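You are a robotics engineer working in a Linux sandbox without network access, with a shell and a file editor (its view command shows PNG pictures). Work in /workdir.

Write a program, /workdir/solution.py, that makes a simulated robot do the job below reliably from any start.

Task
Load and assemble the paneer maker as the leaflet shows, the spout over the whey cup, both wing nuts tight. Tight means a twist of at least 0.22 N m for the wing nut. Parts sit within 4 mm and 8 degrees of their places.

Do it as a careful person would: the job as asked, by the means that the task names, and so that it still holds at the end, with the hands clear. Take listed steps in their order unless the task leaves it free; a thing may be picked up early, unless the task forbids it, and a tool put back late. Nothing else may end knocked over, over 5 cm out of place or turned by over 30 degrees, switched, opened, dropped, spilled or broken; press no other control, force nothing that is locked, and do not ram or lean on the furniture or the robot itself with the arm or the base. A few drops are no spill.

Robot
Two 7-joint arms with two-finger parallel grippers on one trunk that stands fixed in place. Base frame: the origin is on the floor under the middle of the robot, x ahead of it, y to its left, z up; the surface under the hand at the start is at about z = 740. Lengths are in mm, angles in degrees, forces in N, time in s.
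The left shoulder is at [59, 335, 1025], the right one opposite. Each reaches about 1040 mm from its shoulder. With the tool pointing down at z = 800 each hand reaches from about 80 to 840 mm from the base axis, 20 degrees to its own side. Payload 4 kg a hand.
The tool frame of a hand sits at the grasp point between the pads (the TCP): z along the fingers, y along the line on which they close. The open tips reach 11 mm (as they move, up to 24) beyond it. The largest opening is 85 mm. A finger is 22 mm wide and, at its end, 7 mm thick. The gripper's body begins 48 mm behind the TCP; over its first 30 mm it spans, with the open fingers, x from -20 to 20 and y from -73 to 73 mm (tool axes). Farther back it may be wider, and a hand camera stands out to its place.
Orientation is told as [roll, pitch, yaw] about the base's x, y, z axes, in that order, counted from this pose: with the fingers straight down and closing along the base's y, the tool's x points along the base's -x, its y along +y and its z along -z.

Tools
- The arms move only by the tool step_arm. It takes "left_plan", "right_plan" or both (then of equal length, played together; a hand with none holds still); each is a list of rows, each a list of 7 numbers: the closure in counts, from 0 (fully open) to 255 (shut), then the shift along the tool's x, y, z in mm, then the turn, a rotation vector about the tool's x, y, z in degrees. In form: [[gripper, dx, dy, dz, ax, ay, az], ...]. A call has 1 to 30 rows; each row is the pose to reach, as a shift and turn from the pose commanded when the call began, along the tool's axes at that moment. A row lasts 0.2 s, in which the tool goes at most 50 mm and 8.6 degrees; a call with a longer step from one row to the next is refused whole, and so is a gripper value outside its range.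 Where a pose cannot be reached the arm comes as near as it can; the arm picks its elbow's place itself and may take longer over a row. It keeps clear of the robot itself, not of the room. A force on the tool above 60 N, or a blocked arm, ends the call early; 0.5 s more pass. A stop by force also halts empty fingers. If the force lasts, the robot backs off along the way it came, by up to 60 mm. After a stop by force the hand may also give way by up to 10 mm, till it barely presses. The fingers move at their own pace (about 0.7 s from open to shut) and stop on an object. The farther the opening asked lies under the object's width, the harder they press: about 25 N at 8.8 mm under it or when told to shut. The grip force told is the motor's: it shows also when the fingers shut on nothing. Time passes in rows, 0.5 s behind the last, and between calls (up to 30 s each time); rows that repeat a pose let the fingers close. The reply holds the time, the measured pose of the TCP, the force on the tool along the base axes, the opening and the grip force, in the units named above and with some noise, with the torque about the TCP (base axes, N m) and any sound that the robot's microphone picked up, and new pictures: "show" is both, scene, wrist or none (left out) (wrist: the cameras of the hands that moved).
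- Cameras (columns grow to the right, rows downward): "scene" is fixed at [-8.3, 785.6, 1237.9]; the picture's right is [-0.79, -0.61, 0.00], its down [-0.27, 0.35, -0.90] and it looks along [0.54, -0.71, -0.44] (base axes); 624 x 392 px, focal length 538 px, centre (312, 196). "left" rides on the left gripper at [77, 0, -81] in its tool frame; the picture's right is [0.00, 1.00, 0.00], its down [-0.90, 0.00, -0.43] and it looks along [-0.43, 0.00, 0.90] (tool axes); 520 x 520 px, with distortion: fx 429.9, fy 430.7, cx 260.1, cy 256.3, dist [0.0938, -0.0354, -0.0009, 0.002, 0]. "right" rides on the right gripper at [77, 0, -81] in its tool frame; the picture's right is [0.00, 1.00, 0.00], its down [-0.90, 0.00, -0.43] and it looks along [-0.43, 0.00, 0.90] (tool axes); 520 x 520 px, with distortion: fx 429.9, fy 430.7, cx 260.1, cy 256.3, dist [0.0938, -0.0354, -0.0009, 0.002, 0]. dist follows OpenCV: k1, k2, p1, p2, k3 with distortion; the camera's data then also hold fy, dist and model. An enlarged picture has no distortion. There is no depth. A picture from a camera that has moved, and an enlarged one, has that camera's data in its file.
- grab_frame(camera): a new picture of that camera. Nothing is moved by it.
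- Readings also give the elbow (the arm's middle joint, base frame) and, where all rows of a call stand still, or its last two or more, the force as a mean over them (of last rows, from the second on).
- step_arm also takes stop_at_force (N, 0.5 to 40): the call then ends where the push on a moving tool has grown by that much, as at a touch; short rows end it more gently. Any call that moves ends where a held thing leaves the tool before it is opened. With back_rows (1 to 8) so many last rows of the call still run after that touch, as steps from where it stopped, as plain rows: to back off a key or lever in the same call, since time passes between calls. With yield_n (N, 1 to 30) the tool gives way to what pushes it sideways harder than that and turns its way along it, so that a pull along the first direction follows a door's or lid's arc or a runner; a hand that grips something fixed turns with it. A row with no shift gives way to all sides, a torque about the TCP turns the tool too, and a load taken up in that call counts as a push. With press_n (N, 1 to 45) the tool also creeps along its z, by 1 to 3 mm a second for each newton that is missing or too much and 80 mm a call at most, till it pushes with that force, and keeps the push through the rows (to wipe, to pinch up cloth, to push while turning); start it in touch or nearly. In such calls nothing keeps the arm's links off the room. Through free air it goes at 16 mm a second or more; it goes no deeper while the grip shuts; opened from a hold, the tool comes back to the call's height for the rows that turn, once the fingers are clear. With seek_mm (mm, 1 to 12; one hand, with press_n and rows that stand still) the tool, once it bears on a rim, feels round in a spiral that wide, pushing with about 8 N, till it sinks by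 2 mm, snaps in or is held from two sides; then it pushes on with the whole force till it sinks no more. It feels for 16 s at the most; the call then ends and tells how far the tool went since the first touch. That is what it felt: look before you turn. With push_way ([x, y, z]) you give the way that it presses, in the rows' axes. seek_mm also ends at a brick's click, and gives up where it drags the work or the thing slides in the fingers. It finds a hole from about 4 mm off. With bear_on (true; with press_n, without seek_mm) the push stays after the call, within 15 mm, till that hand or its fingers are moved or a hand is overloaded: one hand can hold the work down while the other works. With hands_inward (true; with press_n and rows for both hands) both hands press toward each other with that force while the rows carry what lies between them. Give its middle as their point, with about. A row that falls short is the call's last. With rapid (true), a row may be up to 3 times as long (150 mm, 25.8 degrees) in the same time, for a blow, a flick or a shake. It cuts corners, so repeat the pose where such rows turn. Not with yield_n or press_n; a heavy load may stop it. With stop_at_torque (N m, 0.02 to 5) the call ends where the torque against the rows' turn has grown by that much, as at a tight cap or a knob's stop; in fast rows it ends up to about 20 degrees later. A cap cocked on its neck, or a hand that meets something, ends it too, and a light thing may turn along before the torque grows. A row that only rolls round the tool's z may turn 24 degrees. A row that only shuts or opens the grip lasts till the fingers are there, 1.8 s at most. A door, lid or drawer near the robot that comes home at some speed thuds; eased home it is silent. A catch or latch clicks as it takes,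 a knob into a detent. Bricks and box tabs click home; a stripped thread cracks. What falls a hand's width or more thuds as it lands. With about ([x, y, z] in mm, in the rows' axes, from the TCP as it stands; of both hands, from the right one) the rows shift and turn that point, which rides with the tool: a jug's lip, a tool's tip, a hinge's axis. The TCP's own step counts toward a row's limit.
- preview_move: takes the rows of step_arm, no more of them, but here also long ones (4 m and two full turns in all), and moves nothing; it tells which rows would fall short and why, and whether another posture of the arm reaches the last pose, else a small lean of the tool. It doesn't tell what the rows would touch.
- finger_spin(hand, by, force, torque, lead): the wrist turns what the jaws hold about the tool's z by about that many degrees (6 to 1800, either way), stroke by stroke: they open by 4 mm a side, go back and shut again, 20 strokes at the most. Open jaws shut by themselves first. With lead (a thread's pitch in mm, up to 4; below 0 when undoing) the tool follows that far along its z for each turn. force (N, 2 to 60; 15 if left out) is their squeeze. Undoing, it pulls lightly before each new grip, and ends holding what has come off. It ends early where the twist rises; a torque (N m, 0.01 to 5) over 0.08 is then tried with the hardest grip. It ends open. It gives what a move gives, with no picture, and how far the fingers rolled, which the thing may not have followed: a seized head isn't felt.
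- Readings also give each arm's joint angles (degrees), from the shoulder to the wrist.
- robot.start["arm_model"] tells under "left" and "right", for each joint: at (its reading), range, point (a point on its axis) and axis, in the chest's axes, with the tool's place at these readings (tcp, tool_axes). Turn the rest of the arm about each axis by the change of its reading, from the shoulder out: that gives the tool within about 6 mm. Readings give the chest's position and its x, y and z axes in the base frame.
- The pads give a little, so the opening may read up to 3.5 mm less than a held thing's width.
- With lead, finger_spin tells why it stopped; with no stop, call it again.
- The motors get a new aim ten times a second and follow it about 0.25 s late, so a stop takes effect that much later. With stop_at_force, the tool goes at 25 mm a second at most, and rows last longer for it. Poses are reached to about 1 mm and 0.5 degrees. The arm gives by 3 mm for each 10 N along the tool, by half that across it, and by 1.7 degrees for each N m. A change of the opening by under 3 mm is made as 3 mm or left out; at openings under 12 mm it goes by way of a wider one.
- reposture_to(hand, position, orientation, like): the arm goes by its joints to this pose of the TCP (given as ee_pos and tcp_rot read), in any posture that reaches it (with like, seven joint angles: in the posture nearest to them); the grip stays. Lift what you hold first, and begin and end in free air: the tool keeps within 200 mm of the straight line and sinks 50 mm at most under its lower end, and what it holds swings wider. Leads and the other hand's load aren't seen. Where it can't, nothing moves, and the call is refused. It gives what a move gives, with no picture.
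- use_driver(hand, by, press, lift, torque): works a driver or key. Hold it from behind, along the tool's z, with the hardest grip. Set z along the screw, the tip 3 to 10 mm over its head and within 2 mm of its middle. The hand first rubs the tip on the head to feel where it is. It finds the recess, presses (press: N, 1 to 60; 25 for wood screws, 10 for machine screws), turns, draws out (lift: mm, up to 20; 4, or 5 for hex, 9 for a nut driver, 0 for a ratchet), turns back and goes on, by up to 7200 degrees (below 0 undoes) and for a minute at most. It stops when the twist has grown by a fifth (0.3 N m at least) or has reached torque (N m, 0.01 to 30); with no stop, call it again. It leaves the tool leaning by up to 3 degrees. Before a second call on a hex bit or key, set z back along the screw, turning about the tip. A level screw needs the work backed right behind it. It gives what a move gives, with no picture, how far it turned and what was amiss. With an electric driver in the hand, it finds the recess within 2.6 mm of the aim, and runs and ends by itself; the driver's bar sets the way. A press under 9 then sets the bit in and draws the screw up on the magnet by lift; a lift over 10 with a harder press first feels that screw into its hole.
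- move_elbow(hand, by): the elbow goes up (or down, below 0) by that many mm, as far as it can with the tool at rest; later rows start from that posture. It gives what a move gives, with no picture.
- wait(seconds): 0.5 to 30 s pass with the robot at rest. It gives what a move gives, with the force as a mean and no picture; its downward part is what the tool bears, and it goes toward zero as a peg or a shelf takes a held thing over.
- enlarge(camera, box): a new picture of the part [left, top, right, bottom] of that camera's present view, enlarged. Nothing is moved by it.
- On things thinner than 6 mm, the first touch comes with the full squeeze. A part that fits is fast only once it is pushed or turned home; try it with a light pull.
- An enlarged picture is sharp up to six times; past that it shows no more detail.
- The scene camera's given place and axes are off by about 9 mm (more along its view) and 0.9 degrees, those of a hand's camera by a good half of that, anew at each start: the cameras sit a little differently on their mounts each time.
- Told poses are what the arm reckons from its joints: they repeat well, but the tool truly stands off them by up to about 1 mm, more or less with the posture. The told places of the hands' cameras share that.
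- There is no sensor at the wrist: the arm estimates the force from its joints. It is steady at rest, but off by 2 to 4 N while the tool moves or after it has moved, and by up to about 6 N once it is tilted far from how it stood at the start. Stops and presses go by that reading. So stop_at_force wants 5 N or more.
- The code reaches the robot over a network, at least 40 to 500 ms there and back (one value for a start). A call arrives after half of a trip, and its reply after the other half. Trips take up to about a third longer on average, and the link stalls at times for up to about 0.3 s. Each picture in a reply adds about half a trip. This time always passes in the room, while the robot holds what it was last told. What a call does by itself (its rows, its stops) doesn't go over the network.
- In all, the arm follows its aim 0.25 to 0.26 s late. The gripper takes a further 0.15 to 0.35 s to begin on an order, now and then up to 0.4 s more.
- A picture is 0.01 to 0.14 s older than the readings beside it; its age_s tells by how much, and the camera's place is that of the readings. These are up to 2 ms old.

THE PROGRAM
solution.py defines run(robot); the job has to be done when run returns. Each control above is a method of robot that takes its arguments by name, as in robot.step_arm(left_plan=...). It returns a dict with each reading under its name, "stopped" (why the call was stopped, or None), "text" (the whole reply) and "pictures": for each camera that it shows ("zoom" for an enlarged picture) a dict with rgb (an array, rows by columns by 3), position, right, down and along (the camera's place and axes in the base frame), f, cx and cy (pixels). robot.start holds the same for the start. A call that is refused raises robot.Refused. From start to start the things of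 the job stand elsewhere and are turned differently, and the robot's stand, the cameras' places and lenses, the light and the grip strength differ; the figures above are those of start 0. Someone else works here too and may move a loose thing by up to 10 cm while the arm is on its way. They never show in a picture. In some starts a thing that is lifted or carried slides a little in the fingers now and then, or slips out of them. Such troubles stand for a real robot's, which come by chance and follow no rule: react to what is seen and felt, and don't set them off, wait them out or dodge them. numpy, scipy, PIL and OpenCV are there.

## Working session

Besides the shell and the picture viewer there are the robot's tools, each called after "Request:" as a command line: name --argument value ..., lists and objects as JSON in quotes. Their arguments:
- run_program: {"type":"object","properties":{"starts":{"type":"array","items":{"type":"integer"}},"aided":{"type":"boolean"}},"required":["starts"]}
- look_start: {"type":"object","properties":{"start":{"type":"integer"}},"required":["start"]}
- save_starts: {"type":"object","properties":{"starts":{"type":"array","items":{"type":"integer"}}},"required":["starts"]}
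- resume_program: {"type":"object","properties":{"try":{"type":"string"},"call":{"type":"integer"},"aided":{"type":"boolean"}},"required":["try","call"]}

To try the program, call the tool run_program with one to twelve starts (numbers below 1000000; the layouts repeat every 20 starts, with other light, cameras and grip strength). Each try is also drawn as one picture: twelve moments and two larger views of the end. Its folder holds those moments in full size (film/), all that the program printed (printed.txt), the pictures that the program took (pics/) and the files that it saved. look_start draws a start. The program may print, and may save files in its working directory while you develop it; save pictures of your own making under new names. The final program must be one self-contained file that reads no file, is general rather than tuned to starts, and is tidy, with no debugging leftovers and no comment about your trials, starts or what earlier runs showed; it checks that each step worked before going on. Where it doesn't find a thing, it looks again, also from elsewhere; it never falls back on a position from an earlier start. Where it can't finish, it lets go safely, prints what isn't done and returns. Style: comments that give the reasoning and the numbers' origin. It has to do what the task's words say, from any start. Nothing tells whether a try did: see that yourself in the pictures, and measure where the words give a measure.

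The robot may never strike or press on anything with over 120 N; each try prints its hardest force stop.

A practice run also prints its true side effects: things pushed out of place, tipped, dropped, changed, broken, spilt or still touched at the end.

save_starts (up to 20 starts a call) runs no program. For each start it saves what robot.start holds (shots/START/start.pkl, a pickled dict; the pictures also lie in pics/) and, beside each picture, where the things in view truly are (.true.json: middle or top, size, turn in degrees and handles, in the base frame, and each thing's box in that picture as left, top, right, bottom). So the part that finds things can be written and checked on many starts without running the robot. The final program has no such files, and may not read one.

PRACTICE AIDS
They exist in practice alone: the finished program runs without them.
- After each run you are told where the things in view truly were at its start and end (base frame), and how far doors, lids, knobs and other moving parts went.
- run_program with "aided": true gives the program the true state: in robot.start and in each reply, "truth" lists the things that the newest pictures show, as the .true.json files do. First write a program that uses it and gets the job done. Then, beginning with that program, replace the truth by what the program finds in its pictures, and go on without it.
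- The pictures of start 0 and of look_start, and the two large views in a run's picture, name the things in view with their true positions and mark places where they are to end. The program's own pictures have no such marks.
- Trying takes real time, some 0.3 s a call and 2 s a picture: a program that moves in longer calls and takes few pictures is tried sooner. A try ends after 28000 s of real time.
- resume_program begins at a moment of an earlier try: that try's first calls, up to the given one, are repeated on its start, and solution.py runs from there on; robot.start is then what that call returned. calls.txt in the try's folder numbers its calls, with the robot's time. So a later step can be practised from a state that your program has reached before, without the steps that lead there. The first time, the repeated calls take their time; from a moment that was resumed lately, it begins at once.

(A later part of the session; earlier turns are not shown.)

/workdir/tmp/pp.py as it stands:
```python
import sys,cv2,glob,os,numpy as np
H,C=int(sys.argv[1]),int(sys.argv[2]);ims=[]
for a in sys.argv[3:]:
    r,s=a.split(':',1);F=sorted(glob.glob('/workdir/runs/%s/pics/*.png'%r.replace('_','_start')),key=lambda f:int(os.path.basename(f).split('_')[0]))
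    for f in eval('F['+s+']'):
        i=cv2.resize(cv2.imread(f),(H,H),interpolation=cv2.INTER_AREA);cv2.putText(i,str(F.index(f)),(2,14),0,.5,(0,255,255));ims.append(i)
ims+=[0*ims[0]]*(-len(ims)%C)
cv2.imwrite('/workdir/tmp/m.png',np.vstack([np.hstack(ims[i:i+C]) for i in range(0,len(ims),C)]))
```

View /workdir/runs/072_start438/film.png

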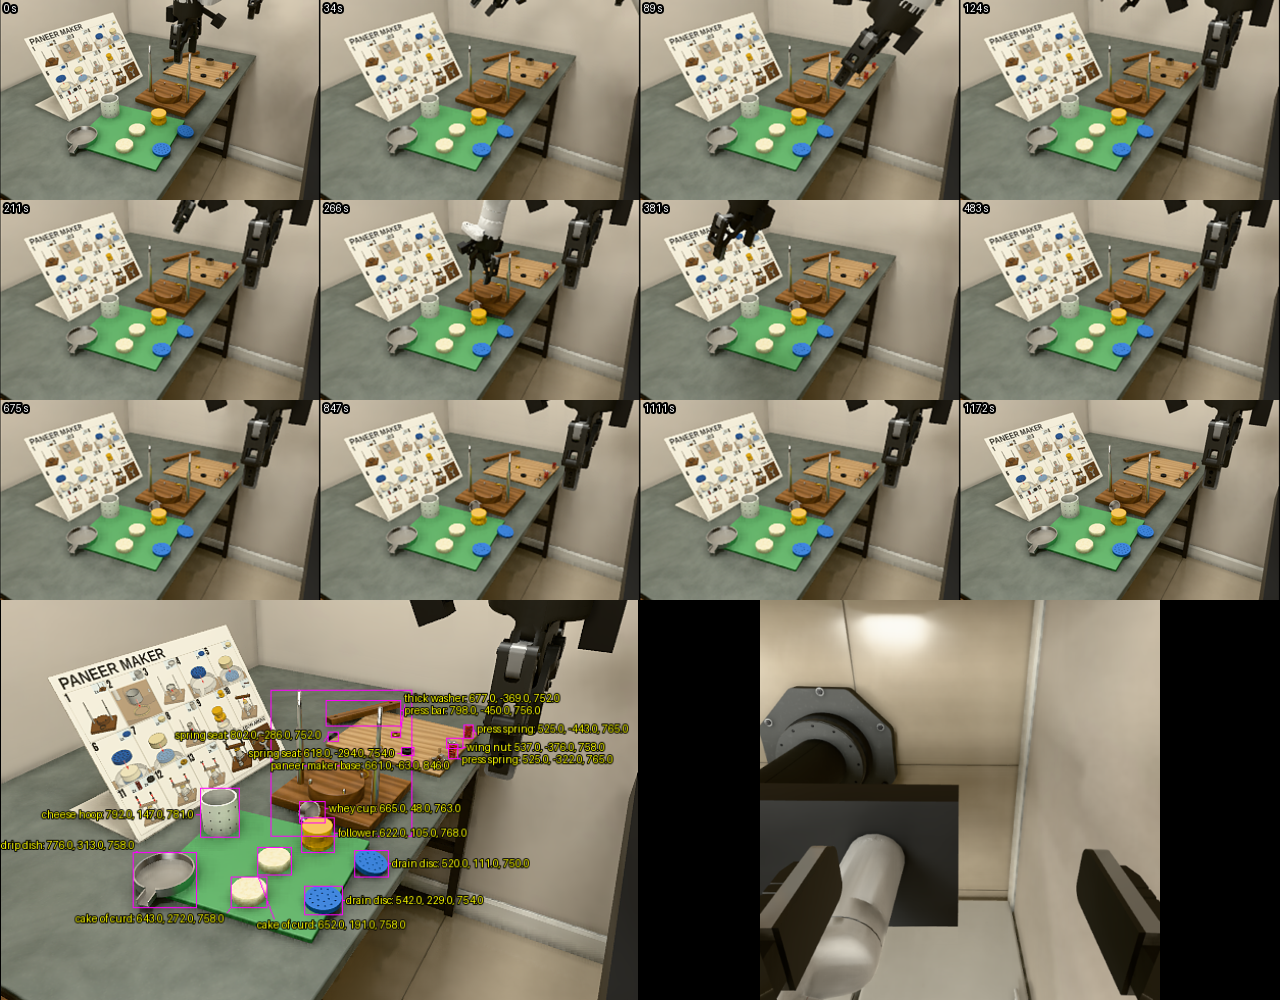

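```bash
cd /workdir; ls runs/072_start438/pics/*.png | wc -l; sed -n 70,110p runs/072_start438/calls.txt | cut -c1-200
```

```text
567
70 192.3 s step_arm
71 192.5 s enlarge
72 192.7 s enlarge
73 193.0 s enlarge
74 193.2 s enlarge
75 193.5 s enlarge
76 210.9 s step_arm
77 211.1 s enlarge
78 213.4 s step_arm
79 213.6 s enlarge
80 217.2 s step_arm
81 217.6 s enlarge
82 220.8 s step_arm
83 221.0 s enlarge
84 223.3 s step_arm
85 225.6 s step_arm
86 225.7 s enlarge
87 229.1 s step_arm
88 230.4 s step_arm
89 232.3 s step_arm
90 237.8 s step_arm
91 239.3 s step_arm
92 239.5 s enlarge
93 242.8 s step_arm
94 242.9 s enlarge
95 245.9 s step_arm
96 246.1 s enlarge
97 249.9 s step_arm
98 250.1 s enlarge
99 251.5 s step_arm
100 253.6 s step_arm
101 255.1 s step_arm
102 256.8 s step_arm
103 258.6 s step_arm
104 260.6 s step_arm
105 260.8 s enlarge
106 261.0 s enlarge
107 266.3 s step_arm
108 266.4 s enlarge
109 266.7 s enlarge
110 269.0 s step_arm
```

```bash
cd /workdir && ls runs/072_start438/pics/*.png | xargs -n1 basename | sort -n | sed -n 62,90p | tr '\n' ' '; grep -c "enlarge\|grab" <(head -92 runs/072_start438/calls.txt); python tmp/pp.py 330 4 072_438:60:80
```

```text
145_zoom.png 148_zoom.png 150_zoom.png 152_zoom.png 153_zoom.png 154_zoom.png 155_zoom.png 156_zoom.png 158_zoom.png 159_zoom.png 160_zoom.png 161_zoom.png 162_zoom.png 165_zoom.png 167_zoom.png 169_zoom.png 170_zoom.png 171_zoom.png 172_zoom.png 173_zoom.png 175_zoom.png 176_zoom.png 177_zoom.png 178_zoom.png 179_zoom.png 182_zoom.png 183_zoom.png 184_zoom.png 185_zoom.png 44
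```

View /workdir/tmp/m.png

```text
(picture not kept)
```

```bash
cd /workdir && cat src/15_search.py src/10_view.py
```

```text
# ---------------------------------------------------------------- finding things in a picture

# True things score 0.3 to 0.8, and grain or shadows that chance to fit stay under 0.2.
GLIMPSED, SEEN = 0.13, 0.22
CLEARLY_SEEN = 0.45      # a true thing at a wrong pose stays under this
# Poses that a fit can take for the true one: the bar's long edges fit anywhere along it, some outlines fit
# either way up, and one rim of a thin part fits the other.
LOOK_ALIKES = {BAR: [shift(x, 0, 0) for x in range(-24, 25, 4)],
               **{kind: [turned_about(kind.middle, 180 * EX)] for kind in (CUP, FOLLOWER)},
               **{kind: [shift(2 * kind.middle), shift(-2 * kind.middle)] for kind in (DISC, SEAT, WASHER)}}


def direction_maps(view, shape, cell):
    """For eight directions, how strong an edge there is in or beside each cell of the picture."""
    xx, xy, yy = np.moveaxis(view.edge_field(shape.outline_only), -1, 0)
    strength = (xx + yy) / (xx + yy + 9.0 ** 2)
    angle = np.arctan2(2 * xy, xx - yy)
    window = np.ones((cell + cell // 2 | 1,) * 2, np.uint8)
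    maps = np.array([cv2.dilate(strength * ramp(np.cos(angle - k * np.pi / 4), 0.5, 0.9), window)
                     [cell // 2::cell, cell // 2::cell] for k in range(8)])
    return maps - 0.8 * maps.mean(0)       # clutter has edges in all directions, and proves nothing


def search(shape, rests, floor, view, count, allowed):
    """The likeliest poses of a thing that lies at the floor's height, by sliding the edges of each of its
    resting poses over the picture. allowed tells for places in a view whether the thing can be there."""
    scale = view.scale_at(view.at_height((FRAME / 2, FRAME / 2), floor))
    cell = max(1, round(shape.step * scale))
    maps = direction_maps(view, shape, cell)
    size, rim = maps.shape[1], int(2 * shape.radius * scale / cell) + 2
    maps = np.pad(maps, ((0, 0), (rim, rim), (rim, rim)))
    pixels = np.dstack(np.meshgrid(*[np.arange(size) * cell + cell // 2] * 2))
    suits = cv2.resize(COLOURS[shape.colour](*np.moveaxis(view.tints, -1, 0)), (size, size), interpolation=cv2.INTER_AREA)
    suits = ramp(cv2.GaussianBlur(suits, (0, 0), 0.45 * shape.radius * scale / cell), 0.02, 0.15)
    places = view.at_height(np.dstack(np.meshgrid(*[np.arange(4, FRAME, 8)] * 2)).reshape(-1, 2), floor + 8)
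    suits *= cv2.resize(allowed(places, view).reshape(FRAME // 8, -1).astype(np.float32), (size, size))
    heights = [floor - carry(rest, shape.skin - shape.middle)[:, 2].min() for rest in rests]

    def resting(index, pixel):
        return shift(view.at_height(pixel, heights[index])) @ rests[index] @ shift(-shape.middle)

    # A thing looks different across a wide picture, so each tile of some 17 degrees gets its own edges.
    best, which = np.zeros((size, size), np.float32), np.zeros((size, size), int)
    cuts = np.linspace(0, size, int(np.ceil(FRAME / view.focal / 0.3)) + 1).astype(int)
    for (top, bottom), (left, right) in itertools.product(itertools.pairwise(cuts), repeat=2):
        tile = np.s_[top:bottom, left:right]
        if suits[tile].max() < 0.5:
            continue
        centre = np.average(pixels[tile].reshape(-1, 2), 0, suits[tile].ravel())
        for index in range(len(rests)):
            pose = resting(index, centre)
            points, ways = shape.edges(carry(inverse(pose), view.eye))
            start = view.project(carry(pose, points))
            along = unit(view.project(carry(pose, points + 0.1 * ways)) - start)
            some = distinct(start, along, 1.5 * cell)
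            doubled = 2 * np.arctan2(along[:, 1], along[:, 0])
            directions = np.round(doubled * 4 / np.pi + 4).astype(int) % 8
            offsets = np.round((start - centre) / cell).clip(-rim, rim).astype(int) + rim
            # The edges along the thing and those across it must both be there.
            lengthwise = np.cos(doubled - np.angle(np.exp(1j * doubled[some]).sum())) > 0
            score = 1.0
            for group in (some[lengthwise[some]], some[~lengthwise[some]]):
                group = group[::len(group) // 32 + 1]
                total = sum(maps[k, top + y:bottom + y, left + x:right + x]
                            for k, (x, y) in zip(directions[group].tolist(), offsets[group].tolist()))
                score = score * np.sqrt(np.maximum(total, 0) / max(len(group), 1))
            which[tile][score > best[tile]] = index
            best[tile] = np.maximum(best[tile], score)
    best *= suits
    found = []
    while len(found) < count and best.max() > 0.12:
        row, column = np.unravel_index(best.argmax(), best.shape)
        found.append(Thing(shape, resting(which[row, column], pixels[row, column]), float(best.max())))
        cv2.circle(best, (int(column), int(row)), int(0.6 * shape.radius * scale / cell), 0, -1)
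    return found


def colour_match(thing, view, others=()):
    """The share of the pixels under a thing that have its colour."""
    middle, radius = thing.middle, thing.shape.radius
    grid = np.dstack(np.meshgrid(*[np.linspace(-1, 1, 30)] * 2)).reshape(-1, 2)
    pixels = view.project(middle) + grid * radius * view.scale_at(middle)
    rays, distance = view.rays(pixels), length(middle - view.eye)
    back = inverse(thing.pose)
    hit = thing.shape.blocks(carry(back, view.eye + rays * (distance + 2 * radius)), carry(back, view.eye))
    hit &= view.shows(view.eye + rays * (distance - radius / 2), others)
    return float(COLOURS[thing.shape.colour](*sample(view.tints, pixels[None])[0][hit].T).mean()) if hit.any() else 0.0


def best_of(things):
    return max(things, key=lambda thing: thing.score)


def checked(thing, views, others, reach):
    """A thing fitted to those pictures that show it, and scored by its colour as well as its edges."""
    views = [view for view in views if view.shows(thing.skin[::3]).mean() > (0.6 if thing.shape in PARTS else 0.15)]
    if not views:
        return Thing(thing.shape, thing.pose)
    if thing.shape in PARTS:
        thing = fit(thing, views, others, reach, (10, 10, 8, 20, 20, 20))
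    else:      # base and boards stand level on the table
        thing = fit(Thing(thing.shape, shift(*thing.pose[:2, 3], TABLE) @ turn(heading(thing.pose[:, 0]) * EZ)),
                    views, others, reach, (15, 15, 0.05, 0.01, 0.01, 5))
    thing.score *= max(ramp(colour_match(thing, view, view.in_line(thing, others)), 0.1, 0.7) for view in views)
    if thing.shape is CUP and tilt_of(thing.pose) > 150:      # upside down it would show only its strongest edges
        thing.score *= 0.85
    return thing


def sightings(kind, rests, floor, views, others, allowed):
    """Things of a kind in the pictures, best first. Each is checked in all pictures of the same camera."""
    def in_sight(places, view):
        return allowed(places, view) & view.shows(places, others)

    found = [(thing, view.camera) for view in views for thing in search(kind, rests, floor, view, kind.count + 1, in_sight)]
    found = [checked(thing, [view for view in views if view.camera is camera], others, 3 + 2 * kind.step)
             for thing, camera in sorted(found, key=lambda pair: -pair[0].score)[:4 * kind.count + 3]]
    return sorted(found, key=lambda thing: -thing.score)


def spout_checked(dish, views, others):
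    """The dish, turned till its spout fits: the rims fit at any heading, and outweigh it."""
    poses = dish.pose @ np.array(headed(range(0, 360, 4)))
    spout = best_of(fit(Thing(SPOUT, pose), views, others, 3, (3, 0.5, 0.5, 0.5, 0.5, 3), pose[:3, :3]) for pose in poses)
    turned = heading(carry(inverse(dish.pose), spout.middle)) - heading(SPOUT.middle)
    return Thing(DISH, dish.pose @ turn(turned * EZ), dish.score * ramp(spout.score, 0.1, 0.2))


def recognise(guess, views, others):
    """The exact pose of a part in close pictures from two sides; afresh if the guess does not fit well."""
    kind = guess.shape
    found = [checked(guess, views, others, 4)]
    if found[0].score < CLEARLY_SEEN or kind is NUT:      # a nut has many poses that fit by half
        found += [checked(start, views, others, 4) for view in views
                  for start in search(kind, kind.rests + kind.spills, max(TABLE, guess.skin[:, 2].min()), view, 2,
                                      lambda places, view: view.shows(places))]
    # The search gives one pose to a spot, but a round outline fits at more than one tilt.
    if kind.twins is ALL_ROUND and SEEN < best_of(found).score < CLEARLY_SEEN:
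        poses = shift(best_of(found).middle) @ np.array(kind.rests + kind.spills) @ shift(-kind.middle)
        found += [checked(Thing(kind, pose), views, others, 4) for pose in poses]
    found += [checked(Thing(kind, best_of(found).pose @ other), views, others, 2.5) for other in LOOK_ALIKES.get(kind, ())]
    seen = checked(checked(best_of(found), views, others, 2.5), views, others, 1.2)
    lean = swing(seen.pose[:3, 2], EZ * np.sign(seen.pose[2, 2]))
    if length(lean) < 13:      # a small part's tilt is uncertain by some degrees, and most things lie flat
        flat = fit(Thing(kind, turned_about(seen.middle, lean) @ seen.pose), views, others, 2, (10, 10, 8, 0.01, 0.01, 20))
        if flat.score > 0.9 * fit(seen, views, others, 0, (1,) * 6).score:
            seen.pose = flat.pose
    return spout_checked(seen, views, others) if kind is DISH else seen


def layers_seen(layers, views, others):
    """The layers of a stack, each where it has slid to. The top one comes first, as it hides some of the next."""
    ways = sorted(itertools.product(range(-15, 16, 5), range(-15, 16, 5), [0]), key=length)
    seen = []
    for layer in reversed(layers):
        here, *aside = (fit(Thing(layer.shape, shift(way) @ layer.pose), views, others + seen, 3.5,
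                            (5, 5, 0.5, 0.01, 0.01, 0.01)) for way in ways)
        # The rims of the other layers fit by half, so a place aside has to be clearly better.
        seen.insert(0, best_of(aside) if best_of(aside).score > 1.3 * here.score + GLIMPSED else here)
    return seen

# ---------------------------------------------------------------- pictures

FOCAL, FRAME = 430.0, 520     # pixels, of a hand's camera


def in_frame(tool, points):
    """Which points the camera has well inside its picture at this tool pose."""
    local = carry(inverse(tool @ MOUNT), points)
    return (FOCAL * np.abs(local[:, :2]) < (FRAME / 2 - 20) * local[:, 2:]).all(1)


class Camera:
    """How a hand's camera differs from its figures."""

    def __init__(self, offset=(0, 0, 0), seat=(0, 0, 0), error=np.zeros(6), cast=(0, 0)):
        """offset: how far the frame that the camera is told in stands off the one that the tool is told in.
        seat: how far off MOUNT it is told to sit, in its own axes.
        error: how it truly sits off its told place, as a shift and a turn. cast: the tint that it adds."""
        self.offset = np.array(offset, float)
        self.mount = MOUNT @ shift(seat)
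        self.error = shift_and_turn(error)
        self.cast = np.array([*cast, 0], np.float32)


class View:
    """An undistorted picture of a hand's camera with the poses of camera and tool."""

    def __init__(self, picture, camera, opening, correction):
        self.camera = camera
        told = np.vstack([np.column_stack([picture[k] for k in ("right", "down", "along", "position")]), (0, 0, 0, 1)])
        self.told = correction @ shift(-camera.offset) @ told
        self.tool = self.told @ inverse(camera.mount)
        self.pose = self.told @ camera.error
        self.eye = self.pose[:3, 3]
        self.screens = [Thing(fingers(round(opening)), self.tool)]
        self.focal = float(picture["f"])
        self.centre = np.array([picture["cx"], picture["cy"]]) - 0.5     # told from the pixels' corner
        self.rgb = np.ascontiguousarray(picture["rgb"], np.uint8)

    def project(self, points):
        local = (np.asarray(points, float) - self.eye) @ self.pose[:3, :3]
        return local[..., :2] / np.maximum(local[..., 2:], 1.0) * self.focal + self.centre

    def rays(self, pixels):
        flat = (np.asarray(pixels, float) - self.centre) / self.focal
        return unit(np.concatenate([flat, np.ones_like(flat[..., :1])], -1) @ self.pose[:3, :3].T)

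    def at_height(self, pixels, z):
        rays = self.rays(pixels)
        return self.eye + rays * (z - self.eye[2]) / np.minimum(rays[..., 2:], -1e-3)

    def scale_at(self, point):
        """Pixels to the millimetre at this point."""
        return self.focal / max((point - self.eye) @ self.pose[:3, 2], 1.0)

    @property
    @functools.lru_cache(10)
    def tints(self):
        """Logarithms of red to green, of blue to green and of the brightness to the picture's median."""
        r, g, b = np.moveaxis(np.log(cv2.GaussianBlur(self.rgb.astype(np.float32), (0, 0), 0.8) + 8), -1, 0)
        return np.dstack([r - g, b - g, g - np.median(g[:340])]) - self.camera.cast

    @functools.lru_cache(10)
    def edge_field(self, outline_only):
        """The colour gradient's products xx, xy, yy; a step of one per cent in brightness gives 1.
        A spring is all edges, so it is matched by the outline round its red coils."""
        picture = self.red_hulls() if outline_only else self.rgb
        smooth = cv2.GaussianBlur(np.log(picture.astype(np.float32) + 30), (0, 0), 1.1)
        gx, gy = (cv2.Sobel(smooth, -1, *order, scale=36) for order in ((1, 0), (0, 1)))
        return np.dstack([(gx * gx).mean(2), (gx * gy).mean(2), (gy * gy).mean(2)])

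    def red_hulls(self):
        red = (COLOURS["red"](*np.moveaxis(self.tints, -1, 0)) > 0.5).astype(np.uint8)
        gap = int(self.focal / 110) | 1       # bridges the gaps between the coils
        red = cv2.morphologyEx(red, cv2.MORPH_CLOSE, np.ones((gap, gap), np.uint8))
        hulls = np.zeros_like(self.rgb)
        for contour in cv2.findContours(red, cv2.RETR_EXTERNAL, cv2.CHAIN_APPROX_SIMPLE)[0]:
            cv2.fillConvexPoly(hulls, cv2.convexHull(contour), (20, 20, 20))
        return hulls

    def shows(self, points, others=()):
        """Which points are in the picture, hidden neither by the fingers nor by other things."""
        pixels = self.project(points)
        shown = ((pixels > 2) & (pixels < FRAME - 3)).all(-1)
        for thing in (*self.screens, *others):
            shown &= ~thing.blocks(points, self.eye)
        return shown

    def in_line(self, thing, others):
        """Those of the others that may hide some of a thing."""
        def spans(one):
            return np.degrees(np.arcsin(min(1.0, (one.shape.radius + 5) / length(one.middle - self.eye))))
        return [other for other in others if other is not thing
                and angle_between(other.middle - self.eye, thing.middle - self.eye) < spans(other) + spans(thing)]


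def ramp(x, zero, one):
    return np.clip((x - zero) / (one - zero), 0, 1)


# How well tints suit a colour, from 0 to 1. The bounds are wide, as gloss and shade change a tint.
COLOURS = dict(
    red=lambda r, b, light: ramp(r + 0.6 * b, 0.45, 0.75),
    green=lambda r, b, light: ramp(r, -0.1, -0.25) * ramp(b, -0.1, -0.25),
    blue=lambda r, b, light: ramp(b, 0.08, 0.2),
    yellow=lambda r, b, light: ramp(b, -0.25, -0.5) * ramp(r, -0.05, 0.05),
    brass=lambda r, b, light: np.maximum(ramp(b + r, -0.2, -0.45), ramp(light, 0.3, 0.5)) * ramp(r, -0.1, 0),
    wood=lambda r, b, light: ramp(r, 0.05, 0.2),
    white=lambda r, b, light: ramp(b, -0.55, -0.35) * ramp(b, 0.2, 0.1) * ramp(light, -0.6, -0.2),
    black=lambda r, b, light: ramp(light, 0.3, 0) * ramp(b, -0.8, -0.5) * ramp(r, 0.5, 0.3),
    steel=lambda r, b, light: ramp(b, -0.6, -0.3) * ramp(b, 0.25, 0.15) * ramp(np.abs(r), 0.35, 0.2))


def sample(image, pixels):
    pixels = np.asarray(pixels, np.float32)
    return cv2.remap(image, pixels[..., 0], pixels[..., 1], cv2.INTER_LINEAR)


# ---------------------------------------------------------------- fitting shapes to pictures

def distinct(pixels, along, spacing):
    """The indices of edge points, less those that fall on top of others."""
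    keys = np.round(np.column_stack([pixels / spacing, np.abs(along[:, 0])])).astype(int) @ (1 << 24, 2, 1)
    return np.sort(np.unique(keys, return_index=True)[1])


def edge_matches(shape, pose, view, reach, others):
    """For each visible edge point: how it moves across itself with the pose (mm per mm or degree, about the
    shape's middle), the offsets (mm) and strengths (0 to 1) of the edges near it, and its direction."""
    points, ways = shape.edges(carry(inverse(pose), view.eye))
    points, ways = carry(pose, points), ways @ pose[:3, :3].T
    across = np.cross(ways, unit(points - view.eye))
    pixels = view.project(points)
    along = unit(view.project(points + 0.1 * ways) - pixels)
    keep = np.flatnonzero(view.shows(points, others) & (np.linalg.norm(across, axis=1) > 0.3))
    if not len(keep):
        return np.zeros((0, 6)), np.zeros((0, 4)), np.zeros((0, 4)), np.zeros((0, 2))
    keep = keep[distinct(pixels[keep], along[keep], max(2.0, 0.4 * shape.step * view.scale_at(points[0])))]
    points, across, pixels, along = points[keep], unit(across[keep]), pixels[keep], along[keep]
    normal = along[:, ::-1] * [-1, 1]
    scale = 10 * ((view.project(points + 0.1 * across) - pixels) * normal).sum(1)
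    span = int(reach * np.abs(scale).mean()) + 4
    steps = np.arange(-span, span + 1)
    probes = pixels[:, None] + steps[:, None] * normal[:, None]
    xx, xy, yy = np.moveaxis(sample(view.edge_field(shape.outline_only), probes), -1, 0)
    nx, ny = normal.T[:, :, None]
    square = xx * nx * nx + 2 * xy * nx * ny + yy * ny * ny
    slope = np.sqrt(np.maximum(square - 4 * (xx + yy - square), 0))     # only edges that run the same way
    before, here, after = slope[:, :-2], slope[:, 1:-1], slope[:, 2:]
    peaks = here * (here >= before) * (here > after)
    places = steps[1:-1] + (after - before) / (2 * np.maximum(2 * here - before - after, 1e-6)) * (peaks > 0)
    best = np.argsort(-peaks, 1)[:, :4]
    peaks, places = np.take_along_axis(peaks, best, 1), np.take_along_axis(places, best, 1)
    motion = np.hstack([across, np.radians(np.cross(points - carry(pose, shape.middle), across))])
    return motion, places / scale[:, None], peaks ** 2 / (peaks ** 2 + 7.0 ** 2), along     # grain gives about 2


def fit(thing, views, others, reach, spread, axes=np.eye(3)):
    """The thing, moved till its edges lie on those of the pictures; the search narrows from reach (mm).

    spread says how far the pose may be off, along and about the axes. The score is the share of the
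    visible edges that the pictures bear out. Edges of one direction alone score nothing."""
    shape, pose = thing.shape, thing.pose
    blockers = [view.in_line(thing, others) for view in views]
    finest = max(0.7 if shape.outline_only else 0.2, 0.8 / max(view.scale_at(thing.middle) for view in views))
    frame = np.kron(np.eye(2), axes)
    stiffness = frame @ np.diag(1 / np.square(spread, dtype=float)) @ frame.T
    gone = np.zeros(6)
    widest = max(reach / 2, finest)
    for width in np.r_[np.geomspace(widest, finest, int(2 + 2 * np.log(widest / finest))), finest]:
        motion, places, strength, along = map(np.concatenate, zip(*[
            edge_matches(shape, pose, view, 2.2 * width, some) for view, some in zip(views, blockers)]))
        if len(motion) < 12:
            return Thing(shape, thing.pose)
        change, rows = np.zeros(6), np.arange(len(motion))
        for _ in range(4):
            weights = strength * np.exp(-0.5 * ((places - (motion @ change)[:, None]) / width) ** 2)
            nearest = weights.argmax(1)
            # Neighbouring points err alike, so all of them count as thirty.
            weighted = motion.T * weights[rows, nearest] * 30 / (len(motion) * width ** 2)
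            change = np.linalg.solve(weighted @ motion + stiffness, weighted @ places[rows, nearest] - stiffness @ gone)
        gone += change
        pose = shift(change[:3]) @ turned_about(carry(pose, shape.middle), change[3:]) @ pose
    borne_out, wanted = (abs(np.linalg.det(along.T * w @ along)) for w in (weights.max(1), 1))
    return Thing(shape, pose, float(np.sqrt(borne_out / (wanted + 1e-6))))
```

```bash
cd /workdir && python tmp/pp.py 330 4 072_438:40:60; ls runs/072_start438/pics/*.png | xargs -n1 basename | sort -n | sed -n 41,65p | tr '\n' ' '; head -c 600 runs/072_start438/pics/145_zoom.json
```

```text
094_zoom.png 097_zoom.png 099_zoom.png 101_zoom.png 103_zoom.png 107_zoom.png 114_zoom.png 116_zoom.png 118_zoom.png 120_zoom.png 128_zoom.png 129_zoom.png 132_zoom.png 133_zoom.png 135_zoom.png 136_zoom.png 138_zoom.png 139_zoom.png 141_zoom.png 142_zoom.png 144_zoom.png 145_zoom.png 148_zoom.png 150_zoom.png 152_zoom.png {"position": [595.7, 161.4, 961.3], "right": [0.9522, 0.0827, 0.2943], "down": [-0.0824, -0.8577, 0.5076], "along": [0.2944, -0.5076, -0.8098], "f": 1672.1, "cx": 271.9, "cy": 295.7, "age_s": 0.093}
```

View /workdir/tmp/m.png

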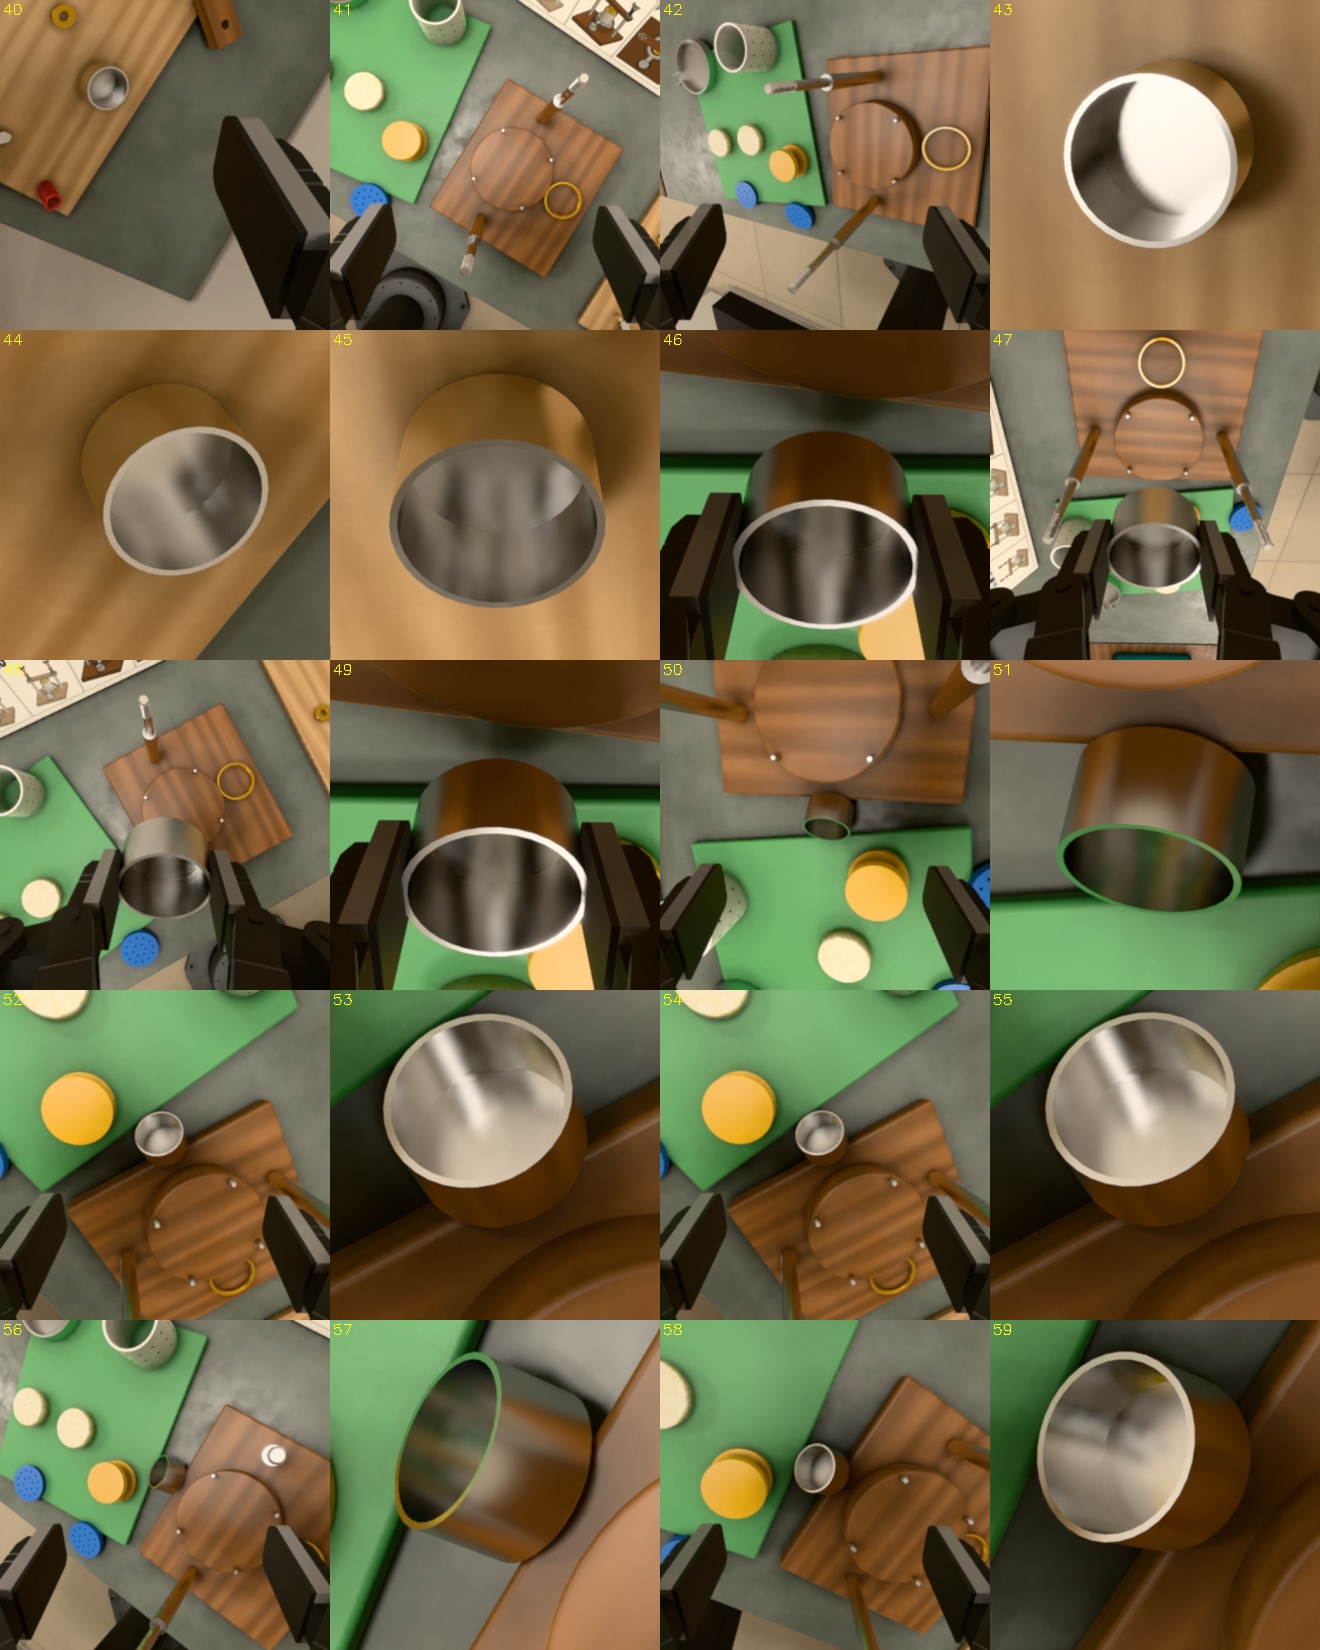

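```bash
cd /workdir && python tmp/pp.py 260 6 072_438:0:42; cat src/30_calib.py | sed -n 95,146p
```

```text
    """How far the leaflet's tint is off its own. Only its darkest quarter counts, as bare paper may be overexposed."""
    face = carry(leaflet.pose, list(itertools.product(range(-200, 201, 6), range(20, 291, 6), [0])))
    tints = np.vstack([sample(view.tints, view.project(face)[None])[0][view.shows(face)] for view in views])
    return tints[tints[:, 2] <= np.percentile(tints[:, 2], 25), :2].mean(0) - LEAFLET_TINT


def calibrate(arm):
    """Find the errors of camera and joints, and the camera's tint, from the leaflet. Returns points of its print."""
    views, motions, offsets = [], [], []

    def look_from(poses):
        for pose in poses:
            if arm.reposture(pose):
                told = arm.pose[:3, 3]
                views.append(arm.look())
                motions.append(arm.joint_motions())
                offsets.append(views[-1].tool[:3, 3] - told)

    for aside in (0, 90, -90):
        # Two looks across the table show roughly where the leaflet stands.
        look_from(shift(520, arm.sign * (y + aside), 1120) @ turn(-arm.sign * y / 10 * EZ) @ turn(-25 * EY)
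                  @ FINGERS_DOWN @ turn(-arm.sign * 30 * EZ) for y in (190, 90))
        with contextlib.suppress(Setback):
            look_from(calibration_poses(arm, np.median(adjust_camera(views, motions, 2)[2], 0), 6)[::-1])
            error, zero_errors, points = adjust_camera(views, motions, 3)
            break
    else:
        raise Setback("the leaflet is nowhere to be seen")
    cast = colour_cast(leaflet_from(points), views)
    look_from([arm.parking])      # a quite different direction tells the camera's offset from its seat
    rates = np.vstack([np.hstack([np.eye(3), view.told[:3, :3]]) for view in views])
    offset, seat = np.linalg.lstsq(rates, np.ravel(offsets), rcond=None)[0].reshape(2, 3)
    arm.camera, arm.zero_errors = Camera(offset, seat, error, cast), zero_errors
    return points


def leaflet_from(points):
    """The leaflet, from points of its print: it lies in their plane and stands on the table."""
    points = points[points[:, 2] > TABLE + 25]
    trios = points[np.random.default_rng(0).integers(len(points), size=(200, 3))]
    normals = unit(np.cross(trios[:, 1] - trios[:, 0], trios[:, 2] - trios[:, 0]))
    near = np.abs(normals @ points.T - (normals * trios[:, 0]).sum(1, keepdims=True)) < 3
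    points = points[near[(near.sum(1) * normals.any(1)).argmax()]]
    middle = points.mean(0)
    normal = np.linalg.svd(points - middle, full_matrices=False)[2][2]
    normal *= np.sign(normal[2])
    right = unit(np.cross(EZ, normal))
    up = np.cross(normal, right)
    pose = shift(middle + right * np.percentile((points - middle) @ right, (1, 99)).mean()
                 + up * (TABLE - middle[2]) / up[2])
    pose[:3, :3] = np.column_stack([right, up, normal])
    return Thing(LEAFLET, pose)
```

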